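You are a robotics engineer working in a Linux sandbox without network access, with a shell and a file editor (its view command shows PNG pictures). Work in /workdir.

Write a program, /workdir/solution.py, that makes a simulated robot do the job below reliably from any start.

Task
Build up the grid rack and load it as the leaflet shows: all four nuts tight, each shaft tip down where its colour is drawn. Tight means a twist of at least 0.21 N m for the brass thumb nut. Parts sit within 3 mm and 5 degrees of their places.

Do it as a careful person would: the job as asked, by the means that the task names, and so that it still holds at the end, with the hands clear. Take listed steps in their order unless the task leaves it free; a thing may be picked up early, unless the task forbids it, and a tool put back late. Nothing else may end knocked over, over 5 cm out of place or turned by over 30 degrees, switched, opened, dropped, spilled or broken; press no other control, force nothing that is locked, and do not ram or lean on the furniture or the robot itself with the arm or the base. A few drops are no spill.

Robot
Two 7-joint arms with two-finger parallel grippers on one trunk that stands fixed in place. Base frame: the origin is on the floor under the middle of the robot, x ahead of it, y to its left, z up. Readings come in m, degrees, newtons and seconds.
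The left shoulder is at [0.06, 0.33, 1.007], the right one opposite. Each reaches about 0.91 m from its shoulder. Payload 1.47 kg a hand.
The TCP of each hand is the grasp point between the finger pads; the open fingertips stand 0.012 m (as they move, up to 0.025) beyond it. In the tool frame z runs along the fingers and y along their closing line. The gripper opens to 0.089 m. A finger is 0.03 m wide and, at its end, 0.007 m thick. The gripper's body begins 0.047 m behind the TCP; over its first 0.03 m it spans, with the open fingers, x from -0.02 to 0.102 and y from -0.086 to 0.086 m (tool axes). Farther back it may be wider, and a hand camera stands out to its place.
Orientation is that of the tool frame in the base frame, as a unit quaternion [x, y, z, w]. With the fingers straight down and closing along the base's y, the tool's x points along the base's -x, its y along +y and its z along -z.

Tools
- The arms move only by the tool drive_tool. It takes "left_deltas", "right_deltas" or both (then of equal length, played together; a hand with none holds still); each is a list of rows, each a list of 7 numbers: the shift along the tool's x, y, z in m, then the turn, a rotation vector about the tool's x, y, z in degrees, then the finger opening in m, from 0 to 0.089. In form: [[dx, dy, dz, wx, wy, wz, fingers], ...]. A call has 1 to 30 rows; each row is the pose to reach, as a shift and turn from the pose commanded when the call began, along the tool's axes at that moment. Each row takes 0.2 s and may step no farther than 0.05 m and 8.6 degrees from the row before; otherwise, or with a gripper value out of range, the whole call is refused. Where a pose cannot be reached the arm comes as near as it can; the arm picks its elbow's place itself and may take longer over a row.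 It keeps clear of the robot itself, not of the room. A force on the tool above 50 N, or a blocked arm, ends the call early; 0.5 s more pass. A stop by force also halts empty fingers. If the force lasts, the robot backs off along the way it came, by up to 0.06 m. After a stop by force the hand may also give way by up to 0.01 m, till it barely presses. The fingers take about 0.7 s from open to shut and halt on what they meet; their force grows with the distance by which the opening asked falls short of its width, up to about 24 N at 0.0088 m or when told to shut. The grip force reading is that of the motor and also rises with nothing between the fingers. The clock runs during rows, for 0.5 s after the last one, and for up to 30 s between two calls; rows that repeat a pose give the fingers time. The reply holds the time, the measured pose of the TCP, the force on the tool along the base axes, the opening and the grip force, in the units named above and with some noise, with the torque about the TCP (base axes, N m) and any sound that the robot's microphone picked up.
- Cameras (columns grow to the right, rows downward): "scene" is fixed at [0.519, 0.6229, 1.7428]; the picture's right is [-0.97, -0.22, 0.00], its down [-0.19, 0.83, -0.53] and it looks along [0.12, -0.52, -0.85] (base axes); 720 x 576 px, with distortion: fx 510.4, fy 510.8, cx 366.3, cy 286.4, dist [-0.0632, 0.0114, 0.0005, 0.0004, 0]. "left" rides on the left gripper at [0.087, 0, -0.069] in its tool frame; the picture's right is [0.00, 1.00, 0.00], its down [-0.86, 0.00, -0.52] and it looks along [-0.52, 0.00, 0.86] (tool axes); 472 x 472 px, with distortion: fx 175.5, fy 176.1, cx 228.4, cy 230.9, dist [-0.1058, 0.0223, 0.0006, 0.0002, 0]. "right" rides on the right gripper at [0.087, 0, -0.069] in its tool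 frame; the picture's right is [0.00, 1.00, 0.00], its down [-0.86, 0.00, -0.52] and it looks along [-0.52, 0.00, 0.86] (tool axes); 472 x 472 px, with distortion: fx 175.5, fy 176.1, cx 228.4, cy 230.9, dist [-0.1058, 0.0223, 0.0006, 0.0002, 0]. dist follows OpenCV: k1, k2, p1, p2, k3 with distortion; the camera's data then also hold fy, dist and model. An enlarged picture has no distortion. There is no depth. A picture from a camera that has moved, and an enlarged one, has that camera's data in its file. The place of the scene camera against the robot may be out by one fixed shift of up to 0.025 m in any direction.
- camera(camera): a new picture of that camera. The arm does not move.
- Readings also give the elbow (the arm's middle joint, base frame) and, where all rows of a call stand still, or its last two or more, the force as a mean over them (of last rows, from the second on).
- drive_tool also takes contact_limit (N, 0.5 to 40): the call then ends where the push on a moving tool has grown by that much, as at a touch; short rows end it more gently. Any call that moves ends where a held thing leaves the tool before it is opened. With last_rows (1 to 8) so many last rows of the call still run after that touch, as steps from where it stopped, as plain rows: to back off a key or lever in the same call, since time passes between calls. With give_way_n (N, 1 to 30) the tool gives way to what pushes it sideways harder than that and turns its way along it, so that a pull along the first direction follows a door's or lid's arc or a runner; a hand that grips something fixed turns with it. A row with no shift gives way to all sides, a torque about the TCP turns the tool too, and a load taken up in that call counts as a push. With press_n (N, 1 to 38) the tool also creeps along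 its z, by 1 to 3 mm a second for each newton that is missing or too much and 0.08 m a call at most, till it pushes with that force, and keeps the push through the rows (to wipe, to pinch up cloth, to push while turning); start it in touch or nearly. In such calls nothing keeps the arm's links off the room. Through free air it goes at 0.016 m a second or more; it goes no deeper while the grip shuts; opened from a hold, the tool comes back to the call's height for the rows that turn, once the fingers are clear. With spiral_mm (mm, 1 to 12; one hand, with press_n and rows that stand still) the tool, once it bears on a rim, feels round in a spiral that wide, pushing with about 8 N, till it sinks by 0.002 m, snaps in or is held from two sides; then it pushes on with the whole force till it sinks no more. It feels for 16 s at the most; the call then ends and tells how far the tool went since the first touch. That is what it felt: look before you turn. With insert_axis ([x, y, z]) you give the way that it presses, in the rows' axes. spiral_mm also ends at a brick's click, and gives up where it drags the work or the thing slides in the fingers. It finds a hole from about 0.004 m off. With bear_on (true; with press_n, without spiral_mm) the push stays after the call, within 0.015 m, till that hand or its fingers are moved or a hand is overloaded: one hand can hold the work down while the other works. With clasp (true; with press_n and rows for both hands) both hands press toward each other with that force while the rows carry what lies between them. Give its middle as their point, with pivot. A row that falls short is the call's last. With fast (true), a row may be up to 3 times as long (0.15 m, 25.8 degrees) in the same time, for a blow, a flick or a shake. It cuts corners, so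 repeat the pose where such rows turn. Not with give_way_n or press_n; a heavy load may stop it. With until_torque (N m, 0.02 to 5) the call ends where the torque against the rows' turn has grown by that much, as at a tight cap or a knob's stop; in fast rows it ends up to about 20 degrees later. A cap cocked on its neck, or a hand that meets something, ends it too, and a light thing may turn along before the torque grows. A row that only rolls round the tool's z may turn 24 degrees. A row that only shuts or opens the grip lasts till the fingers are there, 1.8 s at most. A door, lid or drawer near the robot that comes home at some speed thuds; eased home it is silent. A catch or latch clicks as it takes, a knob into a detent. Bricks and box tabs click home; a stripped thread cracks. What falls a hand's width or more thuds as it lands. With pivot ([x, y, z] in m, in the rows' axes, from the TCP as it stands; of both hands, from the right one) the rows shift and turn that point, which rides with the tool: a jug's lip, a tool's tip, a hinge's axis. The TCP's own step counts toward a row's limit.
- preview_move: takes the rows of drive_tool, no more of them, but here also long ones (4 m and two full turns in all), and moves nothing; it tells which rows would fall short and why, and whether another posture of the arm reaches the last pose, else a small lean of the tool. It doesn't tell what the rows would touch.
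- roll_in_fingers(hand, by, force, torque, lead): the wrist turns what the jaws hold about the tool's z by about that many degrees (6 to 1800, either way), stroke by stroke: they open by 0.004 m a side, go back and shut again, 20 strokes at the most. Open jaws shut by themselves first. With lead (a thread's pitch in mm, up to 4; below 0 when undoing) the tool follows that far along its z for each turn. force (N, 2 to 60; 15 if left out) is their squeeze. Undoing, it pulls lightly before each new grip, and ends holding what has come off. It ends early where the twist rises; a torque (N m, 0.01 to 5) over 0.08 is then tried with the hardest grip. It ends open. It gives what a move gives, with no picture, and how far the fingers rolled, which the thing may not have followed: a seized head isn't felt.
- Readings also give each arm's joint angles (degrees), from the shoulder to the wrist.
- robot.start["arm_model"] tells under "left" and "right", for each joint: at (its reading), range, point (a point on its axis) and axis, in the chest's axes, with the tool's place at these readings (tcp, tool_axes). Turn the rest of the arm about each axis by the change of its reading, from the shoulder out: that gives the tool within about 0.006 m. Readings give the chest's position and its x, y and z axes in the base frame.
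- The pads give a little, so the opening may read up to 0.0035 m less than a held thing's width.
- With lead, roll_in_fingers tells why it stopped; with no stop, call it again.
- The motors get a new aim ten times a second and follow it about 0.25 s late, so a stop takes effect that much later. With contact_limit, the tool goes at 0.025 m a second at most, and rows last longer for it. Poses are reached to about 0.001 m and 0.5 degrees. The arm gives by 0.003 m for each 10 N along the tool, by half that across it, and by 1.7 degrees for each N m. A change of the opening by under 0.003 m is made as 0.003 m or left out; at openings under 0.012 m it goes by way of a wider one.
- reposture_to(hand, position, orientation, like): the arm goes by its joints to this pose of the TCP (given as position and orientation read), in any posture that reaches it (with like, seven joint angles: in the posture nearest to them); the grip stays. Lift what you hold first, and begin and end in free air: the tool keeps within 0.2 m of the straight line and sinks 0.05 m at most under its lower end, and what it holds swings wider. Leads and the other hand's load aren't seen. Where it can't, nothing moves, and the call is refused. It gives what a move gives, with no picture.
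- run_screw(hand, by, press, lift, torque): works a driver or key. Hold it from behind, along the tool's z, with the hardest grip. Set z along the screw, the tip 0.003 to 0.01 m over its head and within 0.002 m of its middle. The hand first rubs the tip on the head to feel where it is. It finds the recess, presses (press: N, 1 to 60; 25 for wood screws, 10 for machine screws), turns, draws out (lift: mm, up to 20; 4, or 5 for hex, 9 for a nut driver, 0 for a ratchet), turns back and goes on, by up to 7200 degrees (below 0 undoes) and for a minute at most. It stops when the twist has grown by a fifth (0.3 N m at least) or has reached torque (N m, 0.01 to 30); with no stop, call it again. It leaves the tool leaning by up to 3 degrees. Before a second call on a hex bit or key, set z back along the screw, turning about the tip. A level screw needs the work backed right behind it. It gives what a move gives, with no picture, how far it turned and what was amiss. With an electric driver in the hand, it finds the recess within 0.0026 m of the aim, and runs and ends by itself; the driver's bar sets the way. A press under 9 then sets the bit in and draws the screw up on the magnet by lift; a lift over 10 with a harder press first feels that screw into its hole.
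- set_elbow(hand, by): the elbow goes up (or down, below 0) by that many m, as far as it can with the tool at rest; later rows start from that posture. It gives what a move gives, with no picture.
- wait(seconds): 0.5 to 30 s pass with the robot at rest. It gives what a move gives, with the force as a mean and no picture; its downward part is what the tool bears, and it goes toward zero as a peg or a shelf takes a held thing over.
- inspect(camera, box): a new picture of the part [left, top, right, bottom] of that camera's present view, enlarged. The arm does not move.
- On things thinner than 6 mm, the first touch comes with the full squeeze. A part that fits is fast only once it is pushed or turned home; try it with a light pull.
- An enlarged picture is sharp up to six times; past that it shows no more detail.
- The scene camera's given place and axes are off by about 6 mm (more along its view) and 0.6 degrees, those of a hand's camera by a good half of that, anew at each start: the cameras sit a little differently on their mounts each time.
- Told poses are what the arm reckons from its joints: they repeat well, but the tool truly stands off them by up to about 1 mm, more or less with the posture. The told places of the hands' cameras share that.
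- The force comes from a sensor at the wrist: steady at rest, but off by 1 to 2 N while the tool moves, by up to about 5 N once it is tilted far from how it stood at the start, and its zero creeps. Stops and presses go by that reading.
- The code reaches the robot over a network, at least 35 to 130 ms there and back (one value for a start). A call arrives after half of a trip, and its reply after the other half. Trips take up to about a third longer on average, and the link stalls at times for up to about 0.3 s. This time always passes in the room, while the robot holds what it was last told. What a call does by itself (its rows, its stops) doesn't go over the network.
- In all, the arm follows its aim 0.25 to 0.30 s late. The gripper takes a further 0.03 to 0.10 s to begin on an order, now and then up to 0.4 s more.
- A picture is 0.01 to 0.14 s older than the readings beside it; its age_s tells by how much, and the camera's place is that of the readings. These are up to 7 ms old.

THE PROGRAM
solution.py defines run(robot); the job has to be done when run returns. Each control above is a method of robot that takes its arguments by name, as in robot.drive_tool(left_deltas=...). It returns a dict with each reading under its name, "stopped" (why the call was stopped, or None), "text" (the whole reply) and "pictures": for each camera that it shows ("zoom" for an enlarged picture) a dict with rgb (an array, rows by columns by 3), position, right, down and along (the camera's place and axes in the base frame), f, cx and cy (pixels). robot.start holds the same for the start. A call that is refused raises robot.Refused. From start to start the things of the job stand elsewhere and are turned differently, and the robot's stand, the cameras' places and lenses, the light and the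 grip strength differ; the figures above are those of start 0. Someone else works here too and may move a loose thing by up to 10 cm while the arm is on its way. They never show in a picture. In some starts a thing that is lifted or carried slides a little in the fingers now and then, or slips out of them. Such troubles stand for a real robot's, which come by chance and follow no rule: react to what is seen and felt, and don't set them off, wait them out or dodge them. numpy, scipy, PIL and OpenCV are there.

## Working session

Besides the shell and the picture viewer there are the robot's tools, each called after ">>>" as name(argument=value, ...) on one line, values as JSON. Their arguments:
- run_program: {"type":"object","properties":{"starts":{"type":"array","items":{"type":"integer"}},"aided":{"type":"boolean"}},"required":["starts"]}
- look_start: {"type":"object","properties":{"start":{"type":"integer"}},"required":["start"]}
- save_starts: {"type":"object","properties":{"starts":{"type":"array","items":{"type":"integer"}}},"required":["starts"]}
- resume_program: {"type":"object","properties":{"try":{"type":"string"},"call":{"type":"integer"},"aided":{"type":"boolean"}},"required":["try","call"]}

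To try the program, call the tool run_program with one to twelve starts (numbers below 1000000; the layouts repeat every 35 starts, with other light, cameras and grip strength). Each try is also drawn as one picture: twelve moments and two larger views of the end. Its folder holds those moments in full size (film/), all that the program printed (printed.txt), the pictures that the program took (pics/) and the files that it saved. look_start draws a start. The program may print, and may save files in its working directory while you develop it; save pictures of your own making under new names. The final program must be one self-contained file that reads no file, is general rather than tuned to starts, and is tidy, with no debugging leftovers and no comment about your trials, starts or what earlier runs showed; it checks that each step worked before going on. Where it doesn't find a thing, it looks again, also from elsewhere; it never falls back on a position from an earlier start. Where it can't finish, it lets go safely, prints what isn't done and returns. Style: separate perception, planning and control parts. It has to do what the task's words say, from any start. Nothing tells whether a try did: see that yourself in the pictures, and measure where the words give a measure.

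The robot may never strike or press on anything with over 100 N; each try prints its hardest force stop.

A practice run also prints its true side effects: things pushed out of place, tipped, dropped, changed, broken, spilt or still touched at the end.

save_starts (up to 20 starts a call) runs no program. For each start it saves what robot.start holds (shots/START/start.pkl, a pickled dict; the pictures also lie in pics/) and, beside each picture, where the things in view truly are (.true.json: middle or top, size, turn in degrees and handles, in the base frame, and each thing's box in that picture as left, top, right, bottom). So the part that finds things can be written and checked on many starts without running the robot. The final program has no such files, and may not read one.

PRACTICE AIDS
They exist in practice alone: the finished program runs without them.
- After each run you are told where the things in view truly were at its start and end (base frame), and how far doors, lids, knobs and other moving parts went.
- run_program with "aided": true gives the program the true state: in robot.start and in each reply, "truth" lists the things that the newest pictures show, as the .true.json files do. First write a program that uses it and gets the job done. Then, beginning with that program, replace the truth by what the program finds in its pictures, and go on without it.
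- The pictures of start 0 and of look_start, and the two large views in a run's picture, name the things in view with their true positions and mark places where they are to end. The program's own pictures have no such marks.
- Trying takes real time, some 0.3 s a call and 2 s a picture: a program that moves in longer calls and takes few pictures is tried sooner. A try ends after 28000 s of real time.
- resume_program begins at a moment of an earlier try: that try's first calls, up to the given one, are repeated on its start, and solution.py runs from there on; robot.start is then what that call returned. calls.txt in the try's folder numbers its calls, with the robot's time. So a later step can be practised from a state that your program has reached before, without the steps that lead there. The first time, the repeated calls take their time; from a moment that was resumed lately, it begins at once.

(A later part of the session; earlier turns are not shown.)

```bash
cd /workdir && sed -n 1,330p src/e_job.py
```

```text
# ---------------------------------------------------------------------------
# The job
# ---------------------------------------------------------------------------
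WORK_AREA = np.array([0.72, 0.0, 0.78])
# Views are given by the swing round the target and the slant from straight down.
CALIBRATION_VIEWS = [(0, 10), (45, 25), (60, 15), (0, 3), (-60, 15), (-45, 25)]
MEASURING_VIEWS = [(50, 28), (-50, 28)]
LOOKOUTS = list(itertools.product((-0.1, 0.12), (-0.52, -0.26, 0.0, 0.26, 0.52)))
PLATE_SLOPES = [(x, y) for y in (0, 9, -9, 20, -20) for x in (0, 9, -9, 18, -18, 27, -27, 36, -36, 45, -45)]
TRIES = 8


class Cell:
    """The robot at its bench: looking round, and keeping track of the things."""

    def __init__(self, robot):
        self.link = Link(robot)
        self.bench = Bench(upright(WORK_AREA, 0.0))
        self.bench.fixtures["unseen"] = [slab(self.bench.rack, (0.3, 0.7), -TABLE_DEPTH, 0.17)]
        self.hands = {side: Hand(self.link, side, self.bench) for side in SIDES}
        self.models = [hand.model for hand in self.hands.values()]
        self.eyes = {name: Eye(self.link, name, self.hands) for name in (*SIDES, "scene")}
        self.racks = {}
        self.colours = None

    def park(self, side):
        hand, aside = self.hands[side], 1 if side == "left" else -1
        rest = tool_at(hand.model.shoulder + [0.32, aside * 0.14, 0.11], aside * 20, 15)
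        if np.linalg.norm(hand.pose.p - rest.p) > 0.02:
            hand.travel([rest])

    def use(self, side):
        """The hand of one side, with the other out of its way and the rack as this arm measures it."""
        self.park(SIDES[1 - SIDES.index(side)])
        self.bench.rack = self.racks.get(side, self.bench.rack)
        return self.hands[side]

    def side_of(self, point):
        return "left" if point[1] > 0 else "right"

    def look(self, side, target, radius, swing=0.0, slant=5.0, distance=0.35):
        hand = self.use(side)
        hand.travel([viewpoint(hand.model, target, swing, slant, distance, self.bench)], FULL_OPENING)
        return self.eyes[side].zoom(target, radius)

    def survey(self):
        self.bench.loose = []
        self.spot_rack()
        for side in reversed(SIDES):
            self.calibrate(side)
            self.scan(side)
            if self.colours is None:
                self.read_leaflet(side)
        if self.colours is None:
            raise Failure("the leaflet could not be read")
        self.bench.enter_holders()
        del self.bench.fixtures["unseen"]

    def spot_rack(self):
        """Finds the rack roughly: with the scene camera, past the parked arms, then with the hands' cameras."""
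        def views():
            yield self.eyes["scene"].view()
            for side in SIDES:
                self.park(side)
            yield self.eyes["scene"].view()
            for side in SIDES:
                yield self.look(side, WORK_AREA, 0.4, distance=0.45)

        for view in views():
            rack = find_rack(view, WORK_AREA, (0.25, 0.45), 0.12, np.arange(-44, 45, 4))
            if rack is not None:
                self.bench.rack = rack
                self.bench.fixtures["unseen"] = [slab(rack, (0.25, 0.55), -TABLE_DEPTH, 0.13)]
                return
        raise Failure("the rack was not found")

    def calibrate(self, side):
        """Measures the rack, and how the hand's camera sits, from all round."""
        rack, views = None, []
        for swing, slant in CALIBRATION_VIEWS:
            views.append(self.look(side, self.bench.rack.p, 0.17, swing, slant))
            rack = rack or find_rack(views[-1], self.bench.rack.p, (0.05, 0.05), 0.04,
                                     heading(self.bench.rack.R[:, 0]) + np.arange(-8, 9, 4))
            self.bench.rack = rack or self.bench.rack
        mount, rack, quality = calibrate(views, self.bench.rack)
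        if quality < 0.4:
            raise Failure(f"the {side} camera did not make out the rack")
        eye = self.eyes[side]
        eye.mount, eye.cast = mount, eye.cast * colour_cast(views, rack)
        self.racks[side] = self.bench.rack = rack

    def read_leaflet(self, side):
        """Reads the colours from the leaflet's view from above, and notes where its board stands."""
        eye = self.eyes[side]
        self.look(side, self.bench.at(0.25, -0.1, 0), 0.2, slant=40, distance=0.45)
        for y, x in itertools.product((-0.15, -0.35, 0.05, 0.25, 0.45), (0.25, 0.12)):
            view = eye.zoom(self.bench.at(x, y, 0.02), 0.17)
            found = find_map(view)
            if found:
                view = eye.zoom(view.at_height(found[1], self.bench.table + MAP_HEIGHT).mean(0), 0.07)
                again = find_map(view)
                if again and again[0] == found[0]:
                    self.colours = again[0]
                    board = leaflet_frame(view, again[1], self.bench.table)
                    self.bench.fixtures["leaflet"] = [slab(board, LEAFLET_HALF, -0.01, 0.004)]
                    return

    def scan(self, side):
        """Looks over the rack and over one side of it for the parts as they are laid out."""
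        bench = self.bench
        for y in (0.0, 0.32 if side == "left" else -0.32):
            middle = bench.at(-0.02, y, -0.03)
            view = self.look(side, middle, 0.27, slant=10, distance=0.4)
            bench.enter(find_nuts(view, bench.table))
            if y < 0:
                bench.enter(find_shafts(view, bench.rack.p[2]))
            if y > 0:
                tops = np.append(middle[:2], bench.table + SPACER_STAND_HEIGHT + SPACER_LENGTH)
                bench.enter(find_spacers(view, tops, (0.27, 0.27)))
                plate = find_plate(view, np.append(middle[:2], bench.table), (0.15, 0.15), [PLATE_STAND_HEIGHT + PLATE_THICKNESS])
                bench.loose += [] if plate is None else [Part(PLATE, plate)]

    def examine(self, side, kind, centre, radius):
        """A part of a kind that is not yet known, lying in any way near centre; or None."""
        bench, first = self.bench, self.look(side, centre, radius)
        if kind == PLATE:
            plate = find_plate(self.eyes[side].view(), centre, (0.14, 0.16), np.arange(-0.03, 0.17, 0.02), PLATE_SLOPES)
            return None if plate is None else Part(PLATE, plate)

        def unexplained(view):
            return [seen for seen in sightings(view, kind, centre, radius, bench.table) if not bench.explains(seen, kind)]

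        if not unexplained(first):
            return None
        views = [first] + [self.look(side, centre, radius, swing, slant) for swing, slant in MEASURING_VIEWS]
        for sighting in itertools.chain(*(unexplained(view)[:4] for view in views)):
            part = measure(views, kind, sighting, bench.table)
            if part is not None and part in apart(bench.built + bench.loose + [part]):
                return part
        return None

    def seek(self, kind, near):
        """Looks for a part of a kind, first where it was last and then all over the table; whether it was found."""
        bench = self.bench
        lookouts = sorted((bench.at(x, y, 0) for x, y in LOOKOUTS), key=lambda point: np.linalg.norm((point - near)[:2]))
        for centre in [np.append(near[:2], bench.rack.p[2]), *lookouts]:
            part = self.examine(self.side_of(centre), kind, centre, 0.18)
            if part is not None:
                bench.loose.insert(0, part)
                return True
        return False

    def seek_lost(self):
        while self.bench.lost:
            part = self.bench.lost[-1]
            self.seek(part.kind, part.middle)
            self.bench.lost.pop()

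    def stock(self, kind):
        """The loose parts of a kind, the last found first; looks for one if none is known."""
        if not any(part.kind == kind for part in self.bench.loose) and not self.seek(kind, self.bench.at(0, 0.3, 0)):
            raise Failure(f"no {kind.name} was found")
        return [part for part in self.bench.loose if part.kind == kind]

    def stud_top(self, side, corner):
        """A stud's top as the hand's camera sees it from where it is."""
        guess = self.bench.at(*corner, STUD_HEIGHT)
        top = locate(self.eyes[side].zoom(guess, 0.015), STUD_OUTLINE, guess, 0.004)
        return guess if top is None or np.linalg.norm(top - guess) > 0.004 else top

    def top_near(self, side, kind, guess, within, rise, plugged=False):
        """The middle of an upright part's top face as the hand's camera sees it from where it is, or None."""
        view = self.eyes[side].zoom(guess, kind.stretches[0][2] + within + 0.005)
        return find_top(view, kind, guess, within, rise, plugged)


class Handler(Cell):
    """Taking loose parts up and setting them down."""

    def workable(self, part, grips, onward):
        """One of the first grips that an arm can easily go on from, and its way; onward gives the poses to follow."""
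        solids, best, least = self.bench.solids(part), (None, None), 50.0
        for rank, grip in enumerate(grips[:30]):
            hand = self.hands[grip.side]
            way = [grip.approach, grip.pose, grip.approach, *onward(grip)]
            strain = rank + hand.model.best_posture(way, solids, hand.joints)[1]
            if strain < least:
                best, least = (grip, way), strain
            if least < rank + 8:
                break
        return best

    def close_look(self, side, part):
        """The part as the hand's camera sees it from where it is. It counts as lost unless it has stayed put."""
        eye = self.eyes[side]
        seen = refit(eye.view() if part.kind == PLATE else eye.zoom(part.middle, part.kind.length / 2 + 0.025), part)
        self.bench.loose.remove(part)
        self.bench.lost.append(part)
        if seen is None:
            raise Failure(f"the {part.kind.name} was not where it had been")
        return seen

    def pick(self, part, grip, way):
        """Takes a part up and lifts it off what it lies on; gives the hand."""
        hand = self.use(grip.side)
        hand.travel(way, grip.opening)
        seen = self.close_look(grip.side, part)
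        change = compose(seen.pose, inverse(part.pose))
        approach, pose = compose(change, grip.approach), compose(change, grip.pose)
        hand.settle(approach, 0.001)
        if hand.feel_to(pose, 4.0, 0.005) > 0.004 or not hand.shut_on(grip.width):
            hand.fingers(grip.opening)
            hand.float_to(approach, step=0.01)
            raise Failure(f"the fingers missed the {part.kind.name}")
        self.bench.lost.remove(part)
        hand.hold(part.kind, compose(pose, grip.held))
        hand.taken_at = pose
        axis = compose(pose, grip.held).R[:, 2]
        upright_rod = part.kind not in (NUT, PLATE) and axis[2] > 0.6
        hand.glide(shifted(pose, axis * 0.042 if upright_rod else UP * (0.008 if part.kind == NUT else 0.025)), step=0.008)
        return hand

    def fetch(self, part, choice, onward, sides=SIDES):
        """Picks a part up by one of these holds; where none will do, moves it to a better place instead."""
        models = [self.hands[side].model for side in sides]
        grip, way = self.workable(part, free_grips(models, part, choice, self.bench) if choice else [], onward)
        if grip is None:
            self.rearrange(part)
            raise Failure(f"the {part.kind.name} had to be moved first")
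        return self.pick(part, grip, way)

    def rearrange(self, part):
        """Moves a part to the front of the rack, turned as near as can be to the way it is wanted."""
        pairs = transfers(self.models, part, self.bench)
        downs = {id(grip): down for grip, down in pairs}
        grip, way = self.workable(part, [grip for grip, _ in pairs], lambda grip: [shifted(downs[id(grip)], UP * 0.1), downs[id(grip)]])
        if grip is not None:
            self.put_down(self.pick(part, grip, way), downs[id(grip)], grip.opening)
        elif part.kind == NUT and abs(part.lean - 90) > 75:
            self.drag(part)
        else:
            raise Failure(f"there is no room to take the {part.kind.name}")

    def put_down(self, hand, down, opening):
        hand.carry(shifted(down, UP * 0.015), down)
        hand.feel_to(shifted(down, -UP * 0.004), 3.0, 0.002)
        hand.let_go(opening, UP * 0.05)
        self.seek_lost()

    def drag(self, nut):
        """Hooks a fingertip into a nut's bore and draws it to where there is more room."""
        drags = nut_drags(self.models, nut, self.bench)
        if not drags:
            raise Failure("there is no room to move a nut")
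        drag = drags[0]
        hand = self.use(drag.side)
        self.look(drag.side, nut.middle, 0.05, slant=15, distance=0.3)
        over = shifted(drag.pose, self.close_look(drag.side, nut).middle - nut.middle + UP * 0.012)
        hand.fingers(0.0)
        hand.travel([shifted(over, UP * 0.02), drag.pose, shifted(drag.pose, drag.shift)])
        hand.settle(over, 0.0004)
        hand.feel_to(shifted(over, -UP * 0.016), 3.0, 0.001)
        hand.feel_to(shifted(hand.pose, drag.shift), 12.0, 0.003)
        hand.move(shifted(hand.pose, UP * 0.03), step=0.01)
        self.seek_lost()

    def unload(self, hand):
        """Sets down whatever a hand holds: in front of the rack, else where it came from, else right below."""
        opening = min(FULL_OPENING, hand.opening + 0.016)
        if hand.held.kind == PLATE:
            return self.put_down(hand, hand.taken_at, PLATE_OPENING)
        down, _ = set_down(hand.model, hand.load, hand.held.pose, opening, self.bench)
        if down is not None:
            return self.put_down(hand, down, opening)
        hand.feel_to(shifted(hand.pose, -UP * 0.25))
        return hand.let_go(opening, UP * 0.05)

    def persist(self, step, *arguments):
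        """Repeats a step till it succeeds. A part that it fails with twice in the hand is set down and taken anew."""
        stuck = 0
        for tries_left in reversed(range(TRIES)):
            try:
                for hand in self.hands.values():
                    if hand.held and stuck > 1 and hand.held.kind.colour not in SHAFTS:
                        self.unload(hand)
                return step(*arguments)
            except Failure:
                if not tries_left:
                    raise
                stuck = stuck + 1 if self.holder() else 0
                self.back_off()
        return None

    def stand_clear(self):
        """Sets down what the hands hold and takes them away from the bench."""
        for _ in range(3):
            with contextlib.suppress(Failure):
                while self.holder():
                    self.unload(self.holder())
                for side in SIDES:
                    self.park(side)
                return

    def holder(self):
        return next((hand for hand in self.hands.values() if hand.held), None)

    def back_off(self):
        """Lifts the empty hands away from whatever lies near their fingers."""
        for hand in self.hands.values():
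            if not hand.held and hand.pose.p[2] < self.bench.table + 0.25:
                hand.float_to(*rising(hand.model, hand.pose, hand.pose.p[2] + 0.06), step=0.015)


class Job(Handler):
    """The leaflet's steps. A place is the middle of a built-in part's top face, in the rack's frame."""

    def install(self, kind, place, fit):
        """Fits a part of a kind, unless one has got to the place by itself, and checks that it sits there."""
        if not self.holder():
            if self.arrived(kind, place):
                return
            self.seek_lost()
            if self.arrived(kind, place):
                return
        fit(kind, place)
        if not self.arrived(kind, place):
            raise Failure(f"the {kind.name} does not sit in its place")

    def arrived(self, kind, place):
        """Whether a part that was let go or lost near a place sits there; it then counts as built in."""
```

```bash
cd /workdir && sed -n 331,630p src/e_job.py
```

```text
        bench, goal = self.bench, self.bench.at(*place)
        for parts in (bench.lost, bench.loose):
            for part in parts:
                if part.kind == kind and np.linalg.norm((part.pose.p - goal)[:2]) < 0.04 and part.pose.p[2] > goal[2] - 0.02:
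                    pose = self.deck_pose(goal) if kind == PLATE else self.seated_pose(kind, place)
                    if pose is not None:
                        parts.remove(part)
                        bench.built.append(Part(kind, pose))
                        return True
        return False

    def seated_pose(self, kind, place):
        """The frame of the round part at a place, or None; a nut may still stand high on its thread."""
        side = min(SIDES, key=lambda side: np.linalg.norm(self.hands[side].pose.p - self.bench.at(*place)))
        hand, goal = self.use(side), self.bench.at(*place)
        if np.linalg.norm((hand.pose.p - goal)[:2]) > 0.03 or not 0.01 < hand.pose.p[2] - goal[2] < 0.07:
            hand.travel([tool_at(goal + UP * 0.05, hand.model.bearing(goal), 50)], HEAD_OPENING)
        play = 0.006 if kind == NUT else 0.0
        top = self.top_near(side, kind, goal + UP * play, 0.005, 0.012, plugged=True)
        if top is None or np.linalg.norm((top - goal)[:2]) > 0.003 or abs(top[2] - goal[2] - play) > 0.005 + play:
            return None
        return upright(top, 0.0)

    def deck_pose(self, goal):
        """The frame of the grid plate if it lies on the spacers, else None."""
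        deck = Pose(goal, self.bench.rack.R)
        found = fit_plate(self.look("left", goal, 0.17, distance=0.27), [deck])
        if found is None or np.linalg.norm(found.p - goal) > 0.005 or angle_between(found.R, deck.R) > 2.5:
            return None
        return upright(np.append(found.p[:2], goal[2]), heading(found.R[:, 0]))

    def free_nuts(self):
        """Moves the nuts that the finished rack would shut in."""
        for _ in range(TRIES):
            self.seek_lost()
            finished = self.bench.finished()
            shut_in = [nut for nut in self.bench.loose if nut.kind == NUT and nut.pose.p[0] > finished.rack.p[0]
                       and nut_space(self.models, nut, finished) < 0.004]
            if not shut_in:
                return
            self.rearrange(shut_in[0])

    def fit_spacer(self, kind, place):
        def stations(model, held):
            stud = self.bench.at(*place[:2], STUD_HEIGHT)
            over = standing(held, stud + UP * (SPACER_LENGTH + 0.005), model.bearing(stud))
            return [shifted(over, UP * 0.012 - level(model.bearing(stud)) * 0.03), over, shifted(over, -UP * (STUD_HEIGHT + 0.004))]

        hand = self.holder()
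        if hand is None:
            spacer = min(self.stock(SPACER), key=lambda part: (self.on_peg(part), part.pose.p[1]))
            hand = self.fetch(spacer, SPACER_HOLDS, lambda grip: stations(self.hands[grip.side].model, grip.held))
        hand.carry(*stations(hand.model, hand.held.pose))
        stud = self.stud_top(hand.side, place[:2])
        self.measure_held(hand)
        yaw = hand.model.bearing(stud)
        over = standing(hand.held.pose, stud + UP * (SPACER_LENGTH + 0.005), yaw)
        hand.glide(shifted(over, UP * 0.008), step=0.012)
        over = hand.feel_in(over, search_pattern(yaw, 0.002, 2), 0.014, 0.004, 4.0)
        seat = shifted(over, -UP * (STUD_HEIGHT + 0.005))
        for limit in (7.0, 12.0, 16.0):
            if hand.feel_to(seat, limit, 0.005) < 0.01:
                break
        hand.let_go(SPACER_OPENING, UP * 0.06)

    def on_peg(self, spacer):
        return spacer.lean < 1 and abs(spacer.pose.p[2] - self.bench.table - SPACER_STAND_HEIGHT - SPACER_LENGTH) < 0.002

    def measure_held(self, hand):
        """Finds the top of the upright part in a hand, and a spacer's lean from the far end of its bore."""
        kind, guess = hand.held.kind, hand.load.pose
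        view = self.eyes[hand.side].zoom(guess.p, kind.stretches[0][2] + 0.012)
        top, axis = find_top(view, kind, guess.p, 0.008, 0.012), guess.R[:, 2]
        if top is None:
            raise Failure(f"the {kind.name} is not seen in the hand")
        end = locate(view, BORE_OUTLINE, top - axis * SPACER_LENGTH, 0.005) if kind == SPACER else None
        hand.hold(kind, pointing(top, axis if end is None else unit(top - end)))

    def fit_plate(self, kind, place):
        bench = self.bench
        hand = self.use("left")

        def stations(held):
            over = plate_over_studs(bench.rack, plate_pitch(hand.model, held, bench.rack))
            return [compose(plate, inverse(held)) for plate in (shifted(over, bench.rack.R @ (-0.02, 0.05, 0.022)), over)]

        if hand.held is None:
            plate = self.stock(PLATE)[0]
            grip = plate_grip(hand.model, plate, bench)
            self.pick(plate, grip, [grip.approach, grip.pose, shifted(grip.pose, UP * 0.17), *stations(grip.held)])
        self.measure_held_plate(hand)
        hand.carry(*stations(hand.held.pose))
        shift = np.mean([self.stud_top("left", corner) - bench.at(*corner, STUD_HEIGHT) for corner in CORNERS if corner[1] < 0], axis=0)
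        self.measure_held_plate(hand)
        hand.glide(shifted(stations(hand.held.pose)[1], shift + UP * 0.004), step=0.012)
        self.measure_held_plate(hand)
        pitch = plate_pitch(hand.model, hand.held.pose, bench.rack)
        over = hand.feel_in(shifted(stations(hand.held.pose)[1], shift), search_pattern(0.0, 0.0015, 2), 0.013 + pitch * 0.0026, 0.003, 4.0)
        seat = Pose(np.append(compose(over, hand.held.pose).p[:2], bench.at(*place)[2] - 0.002), bench.rack.R)
        hand.move(compose(seat, inverse(hand.held.pose)), step=0.002, angle=1.0, contact_limit=8.0)
        hand.let_go(PLATE_OPENING, -hand.pose.R[:, 2] * 0.05)

    def measure_held_plate(self, hand):
        """Finds the grid plate in a hand, where it may have swung about the closing line."""
        load, tool = hand.load.pose, hand.pose
        swings = sorted(range(-42, 43, 7), key=abs)
        plate = fit_plate(self.eyes[hand.side].view(), [turned(load, load.p, tool.R[:, 1], swing) for swing in swings])
        if plate is None:
            raise Failure("the grid plate is not seen in the hand")
        hand.hold(PLATE, plate)

    def start_nut(self, kind, place):
        def stations(model, held):
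            stud = self.bench.at(*place[:2], STUD_HEIGHT)
            over = standing(held, stud + UP * (NUT_HEIGHT + 0.004), model.bearing(stud))
            return [shifted(over, UP * 0.015 - level(model.bearing(stud)) * 0.025), over, shifted(over, -UP * 0.012)]

        hand = self.holder()
        if hand is None:
            nut = min(self.stock(NUT), key=lambda nut: (nut.lean < 15 and nut_space(self.models, nut, self.bench) < 0.004,
                                                        -nut.pose.p[1] * np.sign(place[1])))
            hand = self.fetch(nut, NUT_HOLDS if nut.lean < 15 else None, lambda grip: stations(self.hands[grip.side].model, grip.held))
        hand.carry(*stations(hand.model, hand.held.pose))
        stud = self.stud_top(hand.side, place[:2])
        self.measure_held(hand)
        yaw = hand.model.bearing(stud)
        over = standing(hand.held.pose, stud + UP * (NUT_HEIGHT + 0.004), yaw)
        hand.glide(shifted(over, UP * 0.008), step=0.012)
        hand.feel_in(over, search_pattern(yaw, 0.0012, 2), 0.012, 0.004, 3.0)
        hand.let_go(NUT_OPENING, UP * 0.035)

    def tighten(self, place):
        """Turns the nut at a place till the twist, three strokes running, is more than it has to be."""
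        side = "left" if place[1] > 0 else "right"
        hand, bench = self.use(side), self.bench
        foot = bench.at(*place[:2], DECK_HEIGHT + NUT_PAD_HEIGHT)
        axes = turning_axes(hand.model, foot, bench)
        if axes is None:
            raise Failure("a nut is out of reach")
        yaw, tilt, half = axes

        def pose(swing, rise=0.0):
            return tool_at(foot + UP * rise, yaw + swing, tilt, nut_pads(tilt))

        def sweep(start, end, opening):
            return [(pose(swing), opening) for swing in np.linspace(start, end, int(abs(end - start) / 8) + 2)[1:]]

        hand.travel([pose(0, 0.035), *(pose(swing) for swing in np.linspace(-half, half, 7))], NUT_OPENING)
        foot = np.append(self.stud_top(side, place[:2])[:2], foot[2])
        hand.settle(pose(0, 0.035), 0.001)
        if hand.feel_to(pose(0), 4.0) > 0.0025:
            raise Failure("the fingers did not get down beside the nut")
        now, hits, total = 0.0, 0, 0.0
        while hits < 3 and total < 9 * 360:
            hand.drive([(hand.aim, NUT_OPENING), *sweep(now, half, NUT_OPENING), (pose(half), 0.0)])
            twist = float(np.clip(0.0095 * hand.reading("grasp_force"), 0.22, 0.3))
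            stopped = hand.drive(sweep(half, -half, 0.0), until_torque=twist)
            now = wrapped(heading(hand.aim.R[:, 0]) - yaw)
            total += half - now
            hits = hits + 1 if stopped and (not hits or half - now < 45) else 0
        hand.drive([(hand.aim, NUT_OPENING), *sweep(now, 0.0, NUT_OPENING)])
        hand.glide(pose(0, 0.035))
        top = self.top_near(side, NUT, bench.at(*place), 0.004, 0.012, plugged=True)
        if hits < 3 or top is None or top[2] > bench.at(*place)[2] + 0.004:
            raise Failure("the nut is not tight on the grid plate")

    def load_shaft(self, kind, place):
        """The right hand takes a lying shaft by its body and stands it up; the left takes it by its head."""
        left, right = self.hands["left"], self.hands["right"]
        self.bench.rack = self.racks["left"]
        seat = self.cell_seat(place)
        wanted = head_hold(left.model, seat)

        def stations(held):
            seated = standing(held, seat, left.model.bearing(seat))
            return [shifted(seated, UP * (SHAFT_LENGTH - HEAD_LENGTH + 0.012)), seated]

        if self.holder() is None:
            shaft = min(self.stock(kind), key=lambda part: (self.in_tray(part), -part.pose.p[1]))
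            if shaft.lean < 30:
                self.fetch(shaft, HEAD_HOLDS, lambda grip: stations(grip.held), ["left"])
            else:
                self.fetch(shaft, BODY_HOLDS, lambda grip: [shifted(grip.pose, UP * 0.1), handover(
                    right.model, left.model, grip.held, wanted, self.bench.without(shaft))[0]], ["right"])
        if right.held:
            self.pass_shaft(wanted, stations(wanted))
        left.carry(*stations(left.held.pose))
        self.measure_held(left)
        self.insert_shaft(*stations(left.held.pose))
        self.centre_shaft(kind, seat, wanted)

    def in_tray(self, shaft):
        return abs(shaft.lean - 90) < 1 and abs(shaft.pose.p[2] - self.bench.rack.p[2]) < 0.002

    def cell_seat(self, place):
        """Where a shaft's cap is to be: between the middles of the square hole and the round hole over it."""
        deck = next(part.pose for part in self.bench.built if part.kind == PLATE)
        return (self.bench.at(*place) + at(deck, *place[:2], HEAD_LENGTH)) / 2

    def pass_shaft(self, wanted, onward):
        left, right, bench = self.hands["left"], self.hands["right"], self.bench
        kind = right.held.kind
        given, taken = handover(right.model, left.model, right.held.pose, wanted, bench)
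        right.carry(given)
        bench.rack = self.racks["left"]
        bench.fixtures["giver"] = [*part_solids(right.load), slab(right.pose, (0.11, 0.07), -0.3, -0.04)]
        try:
            left.travel([shifted(taken, UP * 0.05), taken, *onward], HEAD_OPENING)
        finally:
            del bench.fixtures["giver"]
        cap = right.load.pose.p
        for rise, within in ((0.025, 0.02), (0.0, 0.008), (0.0, 0.008)):
            cap = self.top_near("left", kind, cap, within, within)
            if cap is None:
                raise Failure("the shaft's cap is not seen")
            goal = shifted(taken, cap - compose(taken, wanted).p + UP * rise)
            if np.linalg.norm(left.pose.p - goal.p) > 0.0015 and left.feel_to(goal, step=0.005) > 0.004:
                left.float_to(shifted(goal, UP * 0.05), step=0.01)
                raise Failure("the fingers did not get down beside the shaft's head")
        if not left.shut_on(2 * HEAD_RADIUS):
            left.fingers(HEAD_OPENING)
            raise Failure("the fingers missed the shaft's head")
        right.held = None
        left.hold(kind, upright(cap, 0.0))
        right.fingers(0.06)
        right.glide(withdrawn(right.pose, 0.12))
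        self.eyes["right"].zoom(left.load.middle, 0.11)

    def insert_shaft(self, over, seated):
        """Lowers the shaft into its cell; where it catches, sways its tip in the round hole to straighten it."""
        hand = self.hands["left"]
        yaw = heading(over.R[:, 1]) + 90
        along_heading = [level(yaw) * far for far in (0.0, 0.012, -0.012, 0.024, -0.024)]
        hand.feel_in(over, along_heading, 0.027, 0.005, 4.0)
        entered = shifted(over, -UP * 0.027)
        hand.settle(entered)
        if hand.feel_to(shifted(seated, -UP * 0.003), step=0.005) > 0.008:
            sway = level(yaw) * (CELL_RADIUS - SHAFT_TIP[2])
            hand.float_to(entered, shifted(entered, sway), shifted(entered, -sway), entered, step=0.008)
            hand.feel_to(shifted(seated, UP * 0.032), step=0.005)
            hand.feel_in(shifted(seated, UP * 0.032), search_pattern(yaw, 0.002, 1), 0.035, 0.008, 5.0)
        hand.let_go(HEAD_OPENING, UP * 0.045)

    def centre_shaft(self, kind, seat, wanted):
        """Shifts a shaft that stands in its cell to the cell's middle."""
        hand = self.hands["left"]
        for _ in range(2):
            cap = self.top_near("left", kind, seat, 0.008, 0.008)
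            if cap is None or abs(cap[2] - seat[2]) > 0.005 or np.linalg.norm((cap - seat)[:2]) < 0.0013:
                return
            cap[2] = seat[2]
            grip = standing(wanted, cap, hand.model.bearing(seat))
            hand.settle(shifted(grip, UP * 0.03))
            if hand.feel_to(grip, step=0.005) < 0.003 and hand.shut_on(2 * HEAD_RADIUS):
                hand.move(shifted(grip, UP * 0.004), shifted(grip, seat - cap + UP * 0.004), shifted(grip, seat - cap), step=0.002, rest=2)
            hand.fingers(HEAD_OPENING)
            hand.glide(shifted(grip, UP * 0.045), step=0.015)

    def load_cell(self, index):
        self.install(SHAFTS[self.colours[index]], (*CELLS[index], DECK_HEIGHT + HEAD_LENGTH), self.load_shaft)

    def review(self):
        """Looks once more at each shaft's cap on the finished rack."""
        self.look("left", self.bench.at(0, 0, DECK_HEIGHT + HEAD_LENGTH), 0.15, distance=0.22)
        for colour, cell in zip(self.colours, CELLS):
            seat = self.bench.at(*cell, DECK_HEIGHT + HEAD_LENGTH)
            cap = self.top_near("left", SHAFTS[colour], seat, 0.008, 0.0)
            if cap is None or np.linalg.norm(cap - seat) > 0.004:
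                raise Failure(f"a {colour} shaft is no longer seen in its place")

    def steps(self):
        """The leaflet's steps in their order, each as what it does, a method and its arguments."""
        yield "find the parts and read the leaflet", self.survey, ()
        yield "move the nuts out from behind the rack", self.free_nuts, ()
        for number, corner in enumerate(CORNERS, 1):
            yield f"fit spacer {number}", self.install, (SPACER, (*corner, SPACER_LENGTH), self.fit_spacer)
        yield "fit the grid plate", self.install, (PLATE, (0, 0, DECK_HEIGHT), self.fit_plate)
        for number, corner in enumerate(CORNERS, 1):
            place = (*corner, DECK_HEIGHT + NUT_HEIGHT)
            yield f"start nut {number}", self.install, (NUT, place, self.start_nut)
            yield f"tighten nut {number}", self.tighten, (place,)
        for index in range(len(CELLS)):
            yield f"load shaft {index + 1}", self.load_cell, (index,)
        yield "check the finished rack", self.review, ()

    def work(self):
        steps = self.steps()
        for name, step, arguments in steps:
            try:
                self.persist(step, *arguments)
            except Failure as failure:
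                print(f"Stopped, as {failure}. Not done:", ", ".join([name, *(later[0] for later in steps)]))
        self.stand_clear()


def run(robot):
    Job(robot).work()
```

```bash
cd /workdir && cat dev/y.py && cat dev/dbg.py && cat dev/lg.py dev/v.py dev/tr.py && cat dev/tk.py && ls && ls runs* | tail -30
```

```text
import traceback
def fmt(x):
    if isinstance(x,Part): return '%s%s ax%s'%(x.kind.name[:5],(x.middle*1e3).round(1).tolist(),x.pose.R[:,2].round(3).tolist())
    if isinstance(x,Kind): return x.name
    if isinstance(x,Grip): return 'G(%s %s sp%.1f m%.1f)'%(x.side,fmt(x.pose),x.space*1e3,x.merit)
    if isinstance(x,Pose): return 'P(%s z%s)'%((x.p*1e3).round(1).tolist(),x.R[:,2].round(3).tolist())
    if isinstance(x,np.ndarray): return str((x*1e3).round(1).tolist()) if x.size<=3 else 'arr'
    if isinstance(x,(list,tuple)): return '['+' '.join(fmt(y) for y in x[:6])+']'
    if isinstance(x,(float,np.floating)): return '%.4g'%x
    if isinstance(x,(str,int,type(None),np.bool_)): return str(x)
    return type(x).__name__
DEPTH=[0]
def spy(owner,name,top=False,args=True):
    g=globals(); f=g[name] if owner is None else getattr(owner,name)
    def w(*a,**k):
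        if top: dbg('==',name,fmt([x for x in a[1:] if not isinstance(x,list)]))
        DEPTH[0]+=owner is None; t0=time.process_time()
        try: r=f(*a,**k)
        except Failure as e:
            if top and not getattr(e,'told',0): dbg('!!',name,e); print('!%d'%JOB.link.robot.n,str(e).replace('the ','')[:34]); e.told=1
            raise
        finally: DEPTH[0]-=owner is None
        if DEPTH[0]==0 and not top: dbg('>>',name,fmt([x for x in a if isinstance(x,(Pose,Part,Kind)) or (isinstance(x,np.ndarray) and x.size==3)]) if args else '','->',fmt(r).replace(', ',','),'%.1fs'%(time.process_time()-t0))
        return r
    if owner is None: g[name]=w
    else: setattr(owner,name,w)
def eyed(name):
    f=getattr(Eye,name)
    def w(s,*a):
        v=f(s,*a); n=s.link.robot.n; T=s.link.readings.get('truth') or []
        d=dict(v.__dict__,rgb=cv2.imencode('.png',v.rgb.clip(0,255).astype(np.uint8))[1],told=tuple(v.told),pose=tuple(v.pose),tool=tuple(s.carrier()),truth=T,args=a,rack=tuple(JOB.bench.rack))
        with open('views.pkl','ab') as o: pickle.dump((n,d),o)
        if a and a[1]<.12:
            for t in T:
                if np.linalg.norm(np.array(t['centre'])[:2]-a[0][:2])<.025: dbg('   T',t['name'][-9:],t['centre'],'yaw',t['yaw'],'tilt',t['tilt'],t['foot_top_z'])
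        return v
    setattr(Eye,name,w)
def snap(n):
    b=JOB.bench; P=lambda L:[(p.kind.name,tuple(p.pose)) for p in L]
    with open('bench.pkl','ab') as o: pickle.dump((n,dict(rack=tuple(b.rack),loose=P(b.loose),built=P(b.built),lost=P(b.lost),fix={k:[(tuple(s.frame),s.half) for s in v] for k,v in b.fixtures.items()},joints={s:h.joints for s,h in JOB.hands.items()})),o)
def tweak(): pass
def run(robot):
    global JOB
    for n in 'locate find_top refit measure fit_plate find_plate find_spacers find_nuts find_shafts calibrate turning_axes plate_pitch leaflet_frame handover'.split(): spy(None,n,args=n in('locate','find_top','refit'))
    for n in 'survey install free_nuts drag pick rearrange put_down unload seek tighten pass_shaft insert_shaft centre_shaft review'.split(): spy(Job,n,True)
    for n in 'arrived examine workable'.split(): spy(Job,n,args=False)
    eyed('zoom'); eyed('view')
    for n in 'install','rearrange','seek':
        def mk(f):
            def w(*a): snap(JOB.link.robot.n); return f(*a)
            return w
        setattr(Job,n,mk(getattr(Job,n)))
    import builtins; globals()['print']=lambda *a,**k: builtins.print(*a,**k) if 'file' in k else builtins.print(' '.join(map(str,a))[:400 if 'Traceback' in str(a) or 'line' in str(a) else 70])
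    tweak()
    JOB=Job(Log(robot))
    try: JOB.work(); print('end',len(JOB.bench.built))
    except Exception: print(traceback.format_exc()[-400:]); dbg(traceback.format_exc())
import time, pickle
from PIL import Image
np.set_printoptions(precision=4, suppress=True, linewidth=200)
LOGF=open('log.txt','w')
def dbg(*a): print(*a,file=LOGF,flush=True)
class Log:
    STD=('time_s','left_position','left_orientation','left_ft_','left_opening','left_grasp','left_joint ','left_elbow','right_position','right_orientation','right_ft_','right_opening','right_grasp','right_joint ','right_elbow','chest ','left joints allow','right joints allow','left_mean','right_mean')
    def __init__(s,r): s.r=r; s.start=r.start; s.Refused=r.Refused; s.n=0; s.f=LOGF
    def __getattr__(s,k):
        f=getattr(s.r,k)
        def g(**kw):
            s.n+=1
            r=f(**kw); x=[l.replace('the force on the tool changed by as much as was asked; the commanded pose now lies on the row\'s line, as far along as the tool got','CONTACT') for l in r['text'].split('\n') if not l.startswith(s.STD)]
            if k in('inspect','camera'): s.f.write('#%d %s %s\n'%(s.n,k,kw)); return r
            o={a:(len(b) if a.endswith('deltas') else b) for a,b in kw.items() if a not in('position','orientation','like')}
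            sd='left' if ('left_deltas' in kw or kw.get('hand')=='left') else 'right' if k!='wait' else getattr(s,'sd','left'); s.sd=sd
            if 'time_s' in r: s.f.write('#%d t%.0f %s %s p%s q%s F%s T%s w%s g%s %s\n'%(s.n,r['time_s'],k,o,r[sd+'_position'],[round(a) for a in r[sd+'_joint angles']],r[sd+'_ft_force'],r[sd+'_ft_torque'],r[sd+'_opening'],r[sd+'_grasp_force'],' | '.join(x))); s.f.flush()
            return r
        return g
def show(h,tag=''):
    dbg(tag,h.side[0],'t',h.link.readings['time_s'],'p',h.pose.p,'q',h.joints.round().astype(int),'F',h.reading('ft_force'),'T',h.reading('ft_torque'),'w',h.opening)
def shot(link,cam,name,box=None):
    p=link.robot.inspect(camera=cam,box=[int(b) for b in box])['pictures']['zoom'] if box is not None else link.robot.camera(camera=cam)['pictures'][cam]
    Image.fromarray(p['rgb']).save(name+'.png'); pickle.dump(p,open(name+'.pkl','wb')); return p
def tru(link,name,cam='scene'):
    return [t for t in link.robot.camera(camera=cam)['truth'] if name in t['name']]
def enter(h,path,boxes):
    q,c=h.model.best_posture(path,boxes,h.joints); dbg('  enter',h.side,None if q is None else q.round(),round(c,1))
    try: h.reposture(path[0],q)
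    except Failure as e:
        dbg('   refused',e); h.move(path[0]); show(h,'cart')
        try: h.reposture(path[0],q)
        except Failure as e: dbg('   refused again',e)
import sys,re
# lg.py run_start from to [width]: compact log
d,a,b=sys.argv[1],int(sys.argv[2]),int(sys.argv[3]); W=int(sys.argv[4]) if len(sys.argv)>4 else 210; n=0
for l in open(f'/workdir/runs/{d}/log.txt'):
    m=re.match(r'#(\d+)',l)
    if m: n=int(m[1])
    if a<=n<=b and not re.match(r'#\d+ (inspect|camera)',l):
        l=l.replace(', ',',').replace('drive_tool ','').replace("'","").replace('_deltas: ','').replace('contact_limit: ','cl').rstrip()
        l=re.sub(r'(?<![0-9])0\.','.',l)
        l=re.sub(r'stops so far: \d+,the hardest at \d+ N( \| )?','',l)
        if not re.match(r'>> (workable|handover|arrived|measure  -> None)',l): print(l[:W])
# v.py run n n n ... : montage of stored views
exec(open('/workdir/dev/tk.py').read())
import sys
ims=[];W=int(os.environ.get('W',340))
for a in sys.argv[1:]:
    if 'start' in a: V=views(a); continue
    im=cv2.resize(mkview(V[int(a)]).rgb.clip(0,255).astype(np.uint8),(W,W),interpolation=cv2.INTER_AREA); cv2.putText(im,a,(4,14),0,.5,(255,255,0)); ims.append(im)
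c=int(os.environ.get('C',4)); c=min(c,len(ims)); ims+=[ims[0]*0]*(-len(ims)%c)
Image.fromarray(np.vstack([np.hstack(ims[k:k+c]) for k in range(0,len(ims),c)])).save('/workdir/pics/a.png')
# tr.py run [word] [from to]: changes of true poses over the views
exec(open('/workdir/dev/tk.py').read())
import sys
V=views(sys.argv[1]); w=sys.argv[2] if len(sys.argv)>2 else ''; a,b=map(int,sys.argv[3:5]) if len(sys.argv)>3 else (0,9999); seen=set()
for n,d in V.items():
    for t in d['truth']:
        k=(t['name'],tuple(np.round(t['centre'],3)),round(t['yaw']/3),round(t['tilt']))
        if k not in seen:
            seen.add(k)
            if w in t['name'] and n>max(a,50) and n<=b: print(n,t['name'][-10:],t['centre'],t['yaw'],t['tilt'])
import pickle,time,json,os,glob
from PIL import Image
exec(''.join(open(f).read() for f in sorted(glob.glob('/workdir/src/[a-c]_*.py'))))
np.set_printoptions(precision=4, suppress=True, linewidth=160)
st=pickle.load(open('/workdir/shots/0/start.pkl','rb'))
A={s:ArmModel(st,s) for s in SIDES}
table=[slab(upright([1,0,0.74],0),(2,2),-0.1,0)]
NOB=np.zeros((0,4))
def shot_truth(n):
    seen={}
    for f in glob.glob(f'/workdir/shots/{n}/pics/*true*'):
        T=json.load(open(f)); T=T if isinstance(T,list) else T['things']
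        for t in T: seen[(t['name'],tuple(t['centre']))]=t
    return list(seen.values())
def true_rack(n):
    p=[t for t in shot_truth(n%35) if 'plate' in t['name']][0]['centre']; return upright([p[0]-.01,p[1]-.33,.78],0)
def load(f,mount=None):
    d=pickle.load(open(f if f.endswith('pkl') else f+'.pkl','rb')); v=View.__new__(View); v.__dict__.update(d); v.rgb=v.rgb.astype(np.float32); v.told=Pose(*v.told); v.pose=Pose(*v.pose)
    if mount is not None: v.pose=nudged(v.told,mount)
    return v
S20=[0,1,4,5,8,9,12,15,18,19]
def v20(n,name):
    d=f'/workdir/runs/020_start{n}/'
    def ld(k,m=None):
        v=load(d+k,m); v.centre=v.centre-.5; return v
    side=name.split('_')[0]; f=d+side+'_cal2.pkl'
    if name=='scene': return ld(name)
    if not os.path.exists(f): pickle.dump(calibrate([ld(f'{side}_c{k}') for k in range(6)],true_rack(n))[0],open(f,'wb'))
    return ld(name,pickle.load(open(f,'rb')))
def truth20(n,w): return [t for t in pickle.load(open(f'/workdir/runs/020_start{n}/truth.pkl','rb')) if w in t['name']]
def draw(v,pts,name,k=2):
    im=cv2.resize(v.rgb.clip(0,255).astype(np.uint8),None,fx=k,fy=k,interpolation=cv2.INTER_CUBIC)
    for p in v.project(pts): cv2.circle(im,tuple(int(round(x)) for x in np.clip((p+.5)*k-.5,-99,9999)),1,(0,255,0),-1)
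    Image.fromarray(im).save('/workdir/pics/'+name+'.png')
def views(run):
    out={}
    with open(f'/workdir/runs/{run}/views.pkl','rb') as f:
        while True:
            try: n,d=pickle.load(f)
            except EOFError: return out
            out[n]=d
def mkview(d):
    v=View.__new__(View); v.__dict__.update(d); v.rgb=cv2.imdecode(d['rgb'],1).astype(np.float32); v.told=Pose(*v.told); v.pose=Pose(*v.pose); v.tool=Pose(*v.tool); return v
def rect(v,c,half,step,name,grid=.02):
    im,pts=v.from_above(np.array(c,float),half,step); im=np.clip(np.nan_to_num(im)**.75*4.2,0,255).astype(np.uint8)[::-1,::-1].copy(); pts=pts[::-1,::-1]
    for ax,vals in((0,pts[:,0,0]),(1,pts[0,:,1])):
        for g in np.arange(np.ceil(vals.min()/grid)*grid,vals.max(),grid):
            k=int(np.abs(vals-g).argmin())
            if ax==0: im[k,::6]=(255,255,0); cv2.putText(im,'%d'%round(g*1e3),(0,k),0,.35,(255,255,0))
            else: im[::6,k]=(255,255,0); cv2.putText(im,'%d'%round(g*1e3),(k,10),0,.35,(255,255,0))
    Image.fromarray(im).save('/workdir/pics/'+name+'.png')
KINDS={k.name:k for k in (PLATE,SPACER,NUT,*SHAFTS.values())}
def truth_part(t):
    n=t['name']; c=np.array(t['centre'],float)
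    if 'plate' in n: return Part(PLATE,upright(c+UP*.0015,t['yaw']+90))
    k=SPACER if 'spacer' in n else NUT if 'nut' in n else SHAFTS[n.split()[0]]
    ax=UP if t['tilt']<1 else level(t['yaw'])*np.sin(np.radians(t['tilt']))+UP*np.cos(np.radians(t['tilt']))
    return Part(k,pointing(c+ax*k.length/2,ax))
def true_bench(n):
    b=Bench(true_rack(n)); b.loose=apart([truth_part(t) for t in shot_truth(n) if 'plate' not in t['name']])+[truth_part(t) for t in shot_truth(n) if 'plate' in t['name']][:1]; b.enter_holders()
    b.fixtures['leaflet']=[slab(Pose(b.at(.30,-.09,.095),rotation([0,1,0],-60)),LEAFLET_HALF,-.01,.004)]
    return b
def benches(run):
    out={}
    with open(f'/workdir/runs/{run}/bench.pkl','rb') as f:
        while True:
            try: n,d=pickle.load(f)
            except EOFError: return out
            b=Bench(Pose(*d['rack'])); P=lambda L:[Part(KINDS[k],Pose(*p)) for k,p in L]
            b.loose,b.built,b.lost=P(d['loose']),P(d['built']),P(d['lost']); b.fixtures={k:[Solid(Pose(*f_),h) for f_,h in v] for k,v in d['fix'].items()}; b.joints=d['joints']; out[n]=b
M=list(A.values())
def tsph(op,held=None):
    s=[finger_spheres(op),hand_spheres(op)]
    return np.vstack(s+[part_spheres(held)] if held else s)
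import re
_c={}
def balanced(run,V,n):
    side=[m[2] for l in open(f'/workdir/runs/{run}/log.txt') for m in [re.match(r"#(\d+) (?:inspect|camera) \{'camera': '(\w+)'",l)] if m and int(m[1])==n][0]
    if (run,side) not in _c:
        ks=[int(m[1]) for l in open(f'/workdir/runs/{run}/log.txt') for m in [re.match(r"#(\d+) inspect \{'camera': '%s'"%side,l)] if m][:6]
        _c[run,side]=colour_cast([mkview(V[k]) for k in ks],true_rack(int(run.split('start')[1])))
    v=mkview(V[n]); v.rgb=(v.rgb/_c[run,side]).astype(np.float32); return v
_v20=v20
def v20(n,name):
    v=_v20(n,name); side=name.split('_')[0]
    if (n,side) not in _c: _c[n,side]=colour_cast([_v20(n,f'{side}_c{k}') for k in range(6)],true_rack(n))
    v.rgb=(v.rgb/_c[n,side]).astype(np.float32); return v
__pycache__
dev
mont.py
old
pics
runs
shots
solution.py
src
start0
t2.py
truth.txt
018_start2
019_start2
020_start0
020_start1
020_start12
020_start15
020_start18
020_start19
020_start4
020_start5
020_start8
020_start9
021_start0
021_start12
021_start2
022_start0
022_start12
022_start15
022_start3
022_start5
022_start6
023_start0
023_start1
023_start15
023_start18
023_start4
023_start5
023_start8
023_start9
024_start0
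```

```bash
cd /workdir; cat dev/mock.py
```

```text
# kinematic stand-in for the robot: checks planning on true layouts
exec(open('/workdir/dev/tk.py').read())
exec(''.join(open(f).read() for f in sorted(glob.glob('/workdir/src/[d-f]_*.py'))))
import sys
class Mock:
    class Refused(Exception): pass
    def __init__(s,n):
        s.start=pickle.load(open(f'/workdir/shots/{n%20}/start.pkl','rb')); s.m={k:ArmModel(s.start,k) for k in SIDES}
        s.q={k:np.array(s.start[k+'_joint angles'],float) for k in SIDES}; s.w={k:.089 for k in SIDES}; s.t=0; s.worst=[]; s.rep=0; s.width=.028
    def pose(s,k): t,R,_,_=s.m[k].forward(s.q[k][None]); return Pose(t[0],R[0])
    def reply(s,stopped=None):
        r={'stopped':stopped}
        for k in SIDES: p=s.pose(k); r.update({k+'_position':p.p,k+'_orientation':Rotation.from_matrix(p.R).as_quat(),k+'_joint angles':s.q[k],k+'_opening':s.w[k],k+'_grasp_force':25})
        return r
    def check(s,k,Q,tag):
        h=J.hands[k]; sol=J.bench.solids(); sol=[x for x in sol if not any(x is y for y in J.bench.fixtures.get('giver',[]))]
        sp=np.vstack([hand_spheres(s.w[k])]+([finger_spheres(s.w[k])] if tag!='feel' else []))
        c,r=s.m[k].all_spheres(np.array(Q),sp); g=clearance(c,r,sol)
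        o=SIDES[1-SIDES.index(k)]; c2,r2=s.m[o].all_spheres(s.q[o][None],np.vstack([hand_spheres(s.w[o]),finger_spheres(s.w[o])]))
        g2=(np.linalg.norm(c[:,:,None]-c2[0],axis=3)-r[:,None]-r2).min()
        if (g.min()<min(.004,g[0]-.001,g[-1]-.001) or g.min()<-.0015*('shaft' in STEP[0]) or g2<.004): print('   CLOSE',STEP[0],k,tag,'gap %.0f (%.0f..%.0f) other %.0f'%(g.min()*1e3,g[0]*1e3,g[-1]*1e3,g2*1e3),s.pose(k).p.round(3))
        if np.abs(np.array(Q)[:,[2,4]]).max()>125 and STEP[0] not in s.worst: s.worst.append(STEP[0])
    def drive_tool(s,left_deltas=None,right_deltas=None,**o):
        k='left' if left_deltas else 'right'; rows=left_deltas or right_deltas; p0=s.pose(k); Q=[s.q[k]]; last=np.zeros(6); assert len(rows)<=30
        for r in rows:
            assert np.linalg.norm(r[:3]-last[:3])<.05 and angle_between(*Rotation.from_rotvec([r[3:6],last[3:]],degrees=True).as_matrix())<8.6,(r,last)
            s.t+=max(.2,np.linalg.norm(r[:3]-last[:3])/.025 if 'contact_limit' in o else 0); last=np.array(r[:6])
            q,miss=s.m[k].solve(nudged(p0,np.array([*r[:3],*np.radians(r[3:6])])),s.q[k][None],8); s.q[k]=q[0]; Q.append(q[0])
        s.w[k]=rows[-1][6] or (s.width if s.w[k]>.03 or J.hands[k].held else s.w[k]); s.t+=.6
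        s.check(k,Q,'feel' if o else 'move')
        if 'until_torque' in o: 
            return s.reply('torque')
        return s.reply()
    def reposture_to(s,hand,position,orientation,like):
        s.check(hand,np.linspace(s.q[hand],like,20),'swing'); s.q[hand]=np.array(like); s.t+=5; s.rep+=1; return s.reply()
class V:
    def zoom(s,*a): return None
    def view(s): return None
STEP=['']
def refit(v,p): return p
def find_top(v,k,g,*a): return g.copy()
def locate(v,o,g,*a): return g.copy()
def fit_plate(v,g): return g[0]
def main(n,tweak=None):
    global J
    R=Mock(n); J=Job(R); J.link.readings.update(R.reply()); J.eyes={k:V() for k in J.eyes}
    for h in J.hands.values(): h.aim=h.pose
    J.bench.__dict__.update(true_bench(n).__dict__); J.colours='red blue blue red blue red'.split(); J.racks={k:J.bench.rack for k in SIDES}
    def seek(kind,near):
        if not J.bench.lost: return False
        p=J.bench.lost[-1]; J.look(J.side_of(near),near,.1)
        for sw,sl in MEASURING_VIEWS: J.look(J.side_of(near),np.append(near[:2],.78),.1,sw,sl)
        q=shifted(p.pose,DRAG.pop()) if DRAG else shifted(p.pose,UP*.004)
        print('   found',kind.name,(q.p-J.bench.rack.p).round(3),'lean',round(p.lean)); J.bench.loose.insert(0,Part(kind,pointing(q.p,q.R[:,2]))); return True
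    J.seek=seek; DRAG=[]
    global nut_drags
    nd=ND
    def nut_drags(*a):
        d=nd(*a); DRAG.extend([x.shift for x in d[:1]]); print('   drag',[(x.side,x.shift.round(3)) for x in d[:1]]); return d
    so=Hand.shut_on
    def shut(h,w): R.width=w; h.fingers(0.0); R.w[h.side]=w; J.link.readings.update(R.reply()); return True
    Hand.shut_on=shut
    if tweak: tweak(J)
    t0=time.time(); print('start',n,J.bench.rack.p); sides=''
    pk=J.pick
    def pick(p,g,w):
        nonlocal sides; sides+=g.side[0]; return pk(p,g,w)
    J.pick=pick
    for k,(name,step,args) in enumerate(J.steps()):
        STEP[0]=name.replace(' ','_')
        if k==0: continue
        if 'tighten' in name:
            pl=args[0]; sd='left' if pl[1]>0 else 'right'
            if turning_axes(J.hands[sd].model,J.bench.at(*pl[:2],DECK_HEIGHT+.003),J.bench) is None: print('   no turning axes',pl)
            continue
        def st(*a):
            try: return step(*a)
            except Failure as e: print('   !',STEP[0],e); raise
        try: J.persist(st,*args)
        except Failure as e: print('   GAVE UP'); break
    print('   done t=%.0f repostures %d flipped %s picks %s cpu %.0f'%(R.t,R.rep,R.worst,sides,time.time()-t0))
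ND=nut_drags
if __name__=='__main__':
    for n in map(int,sys.argv[1:]): main(n)
```

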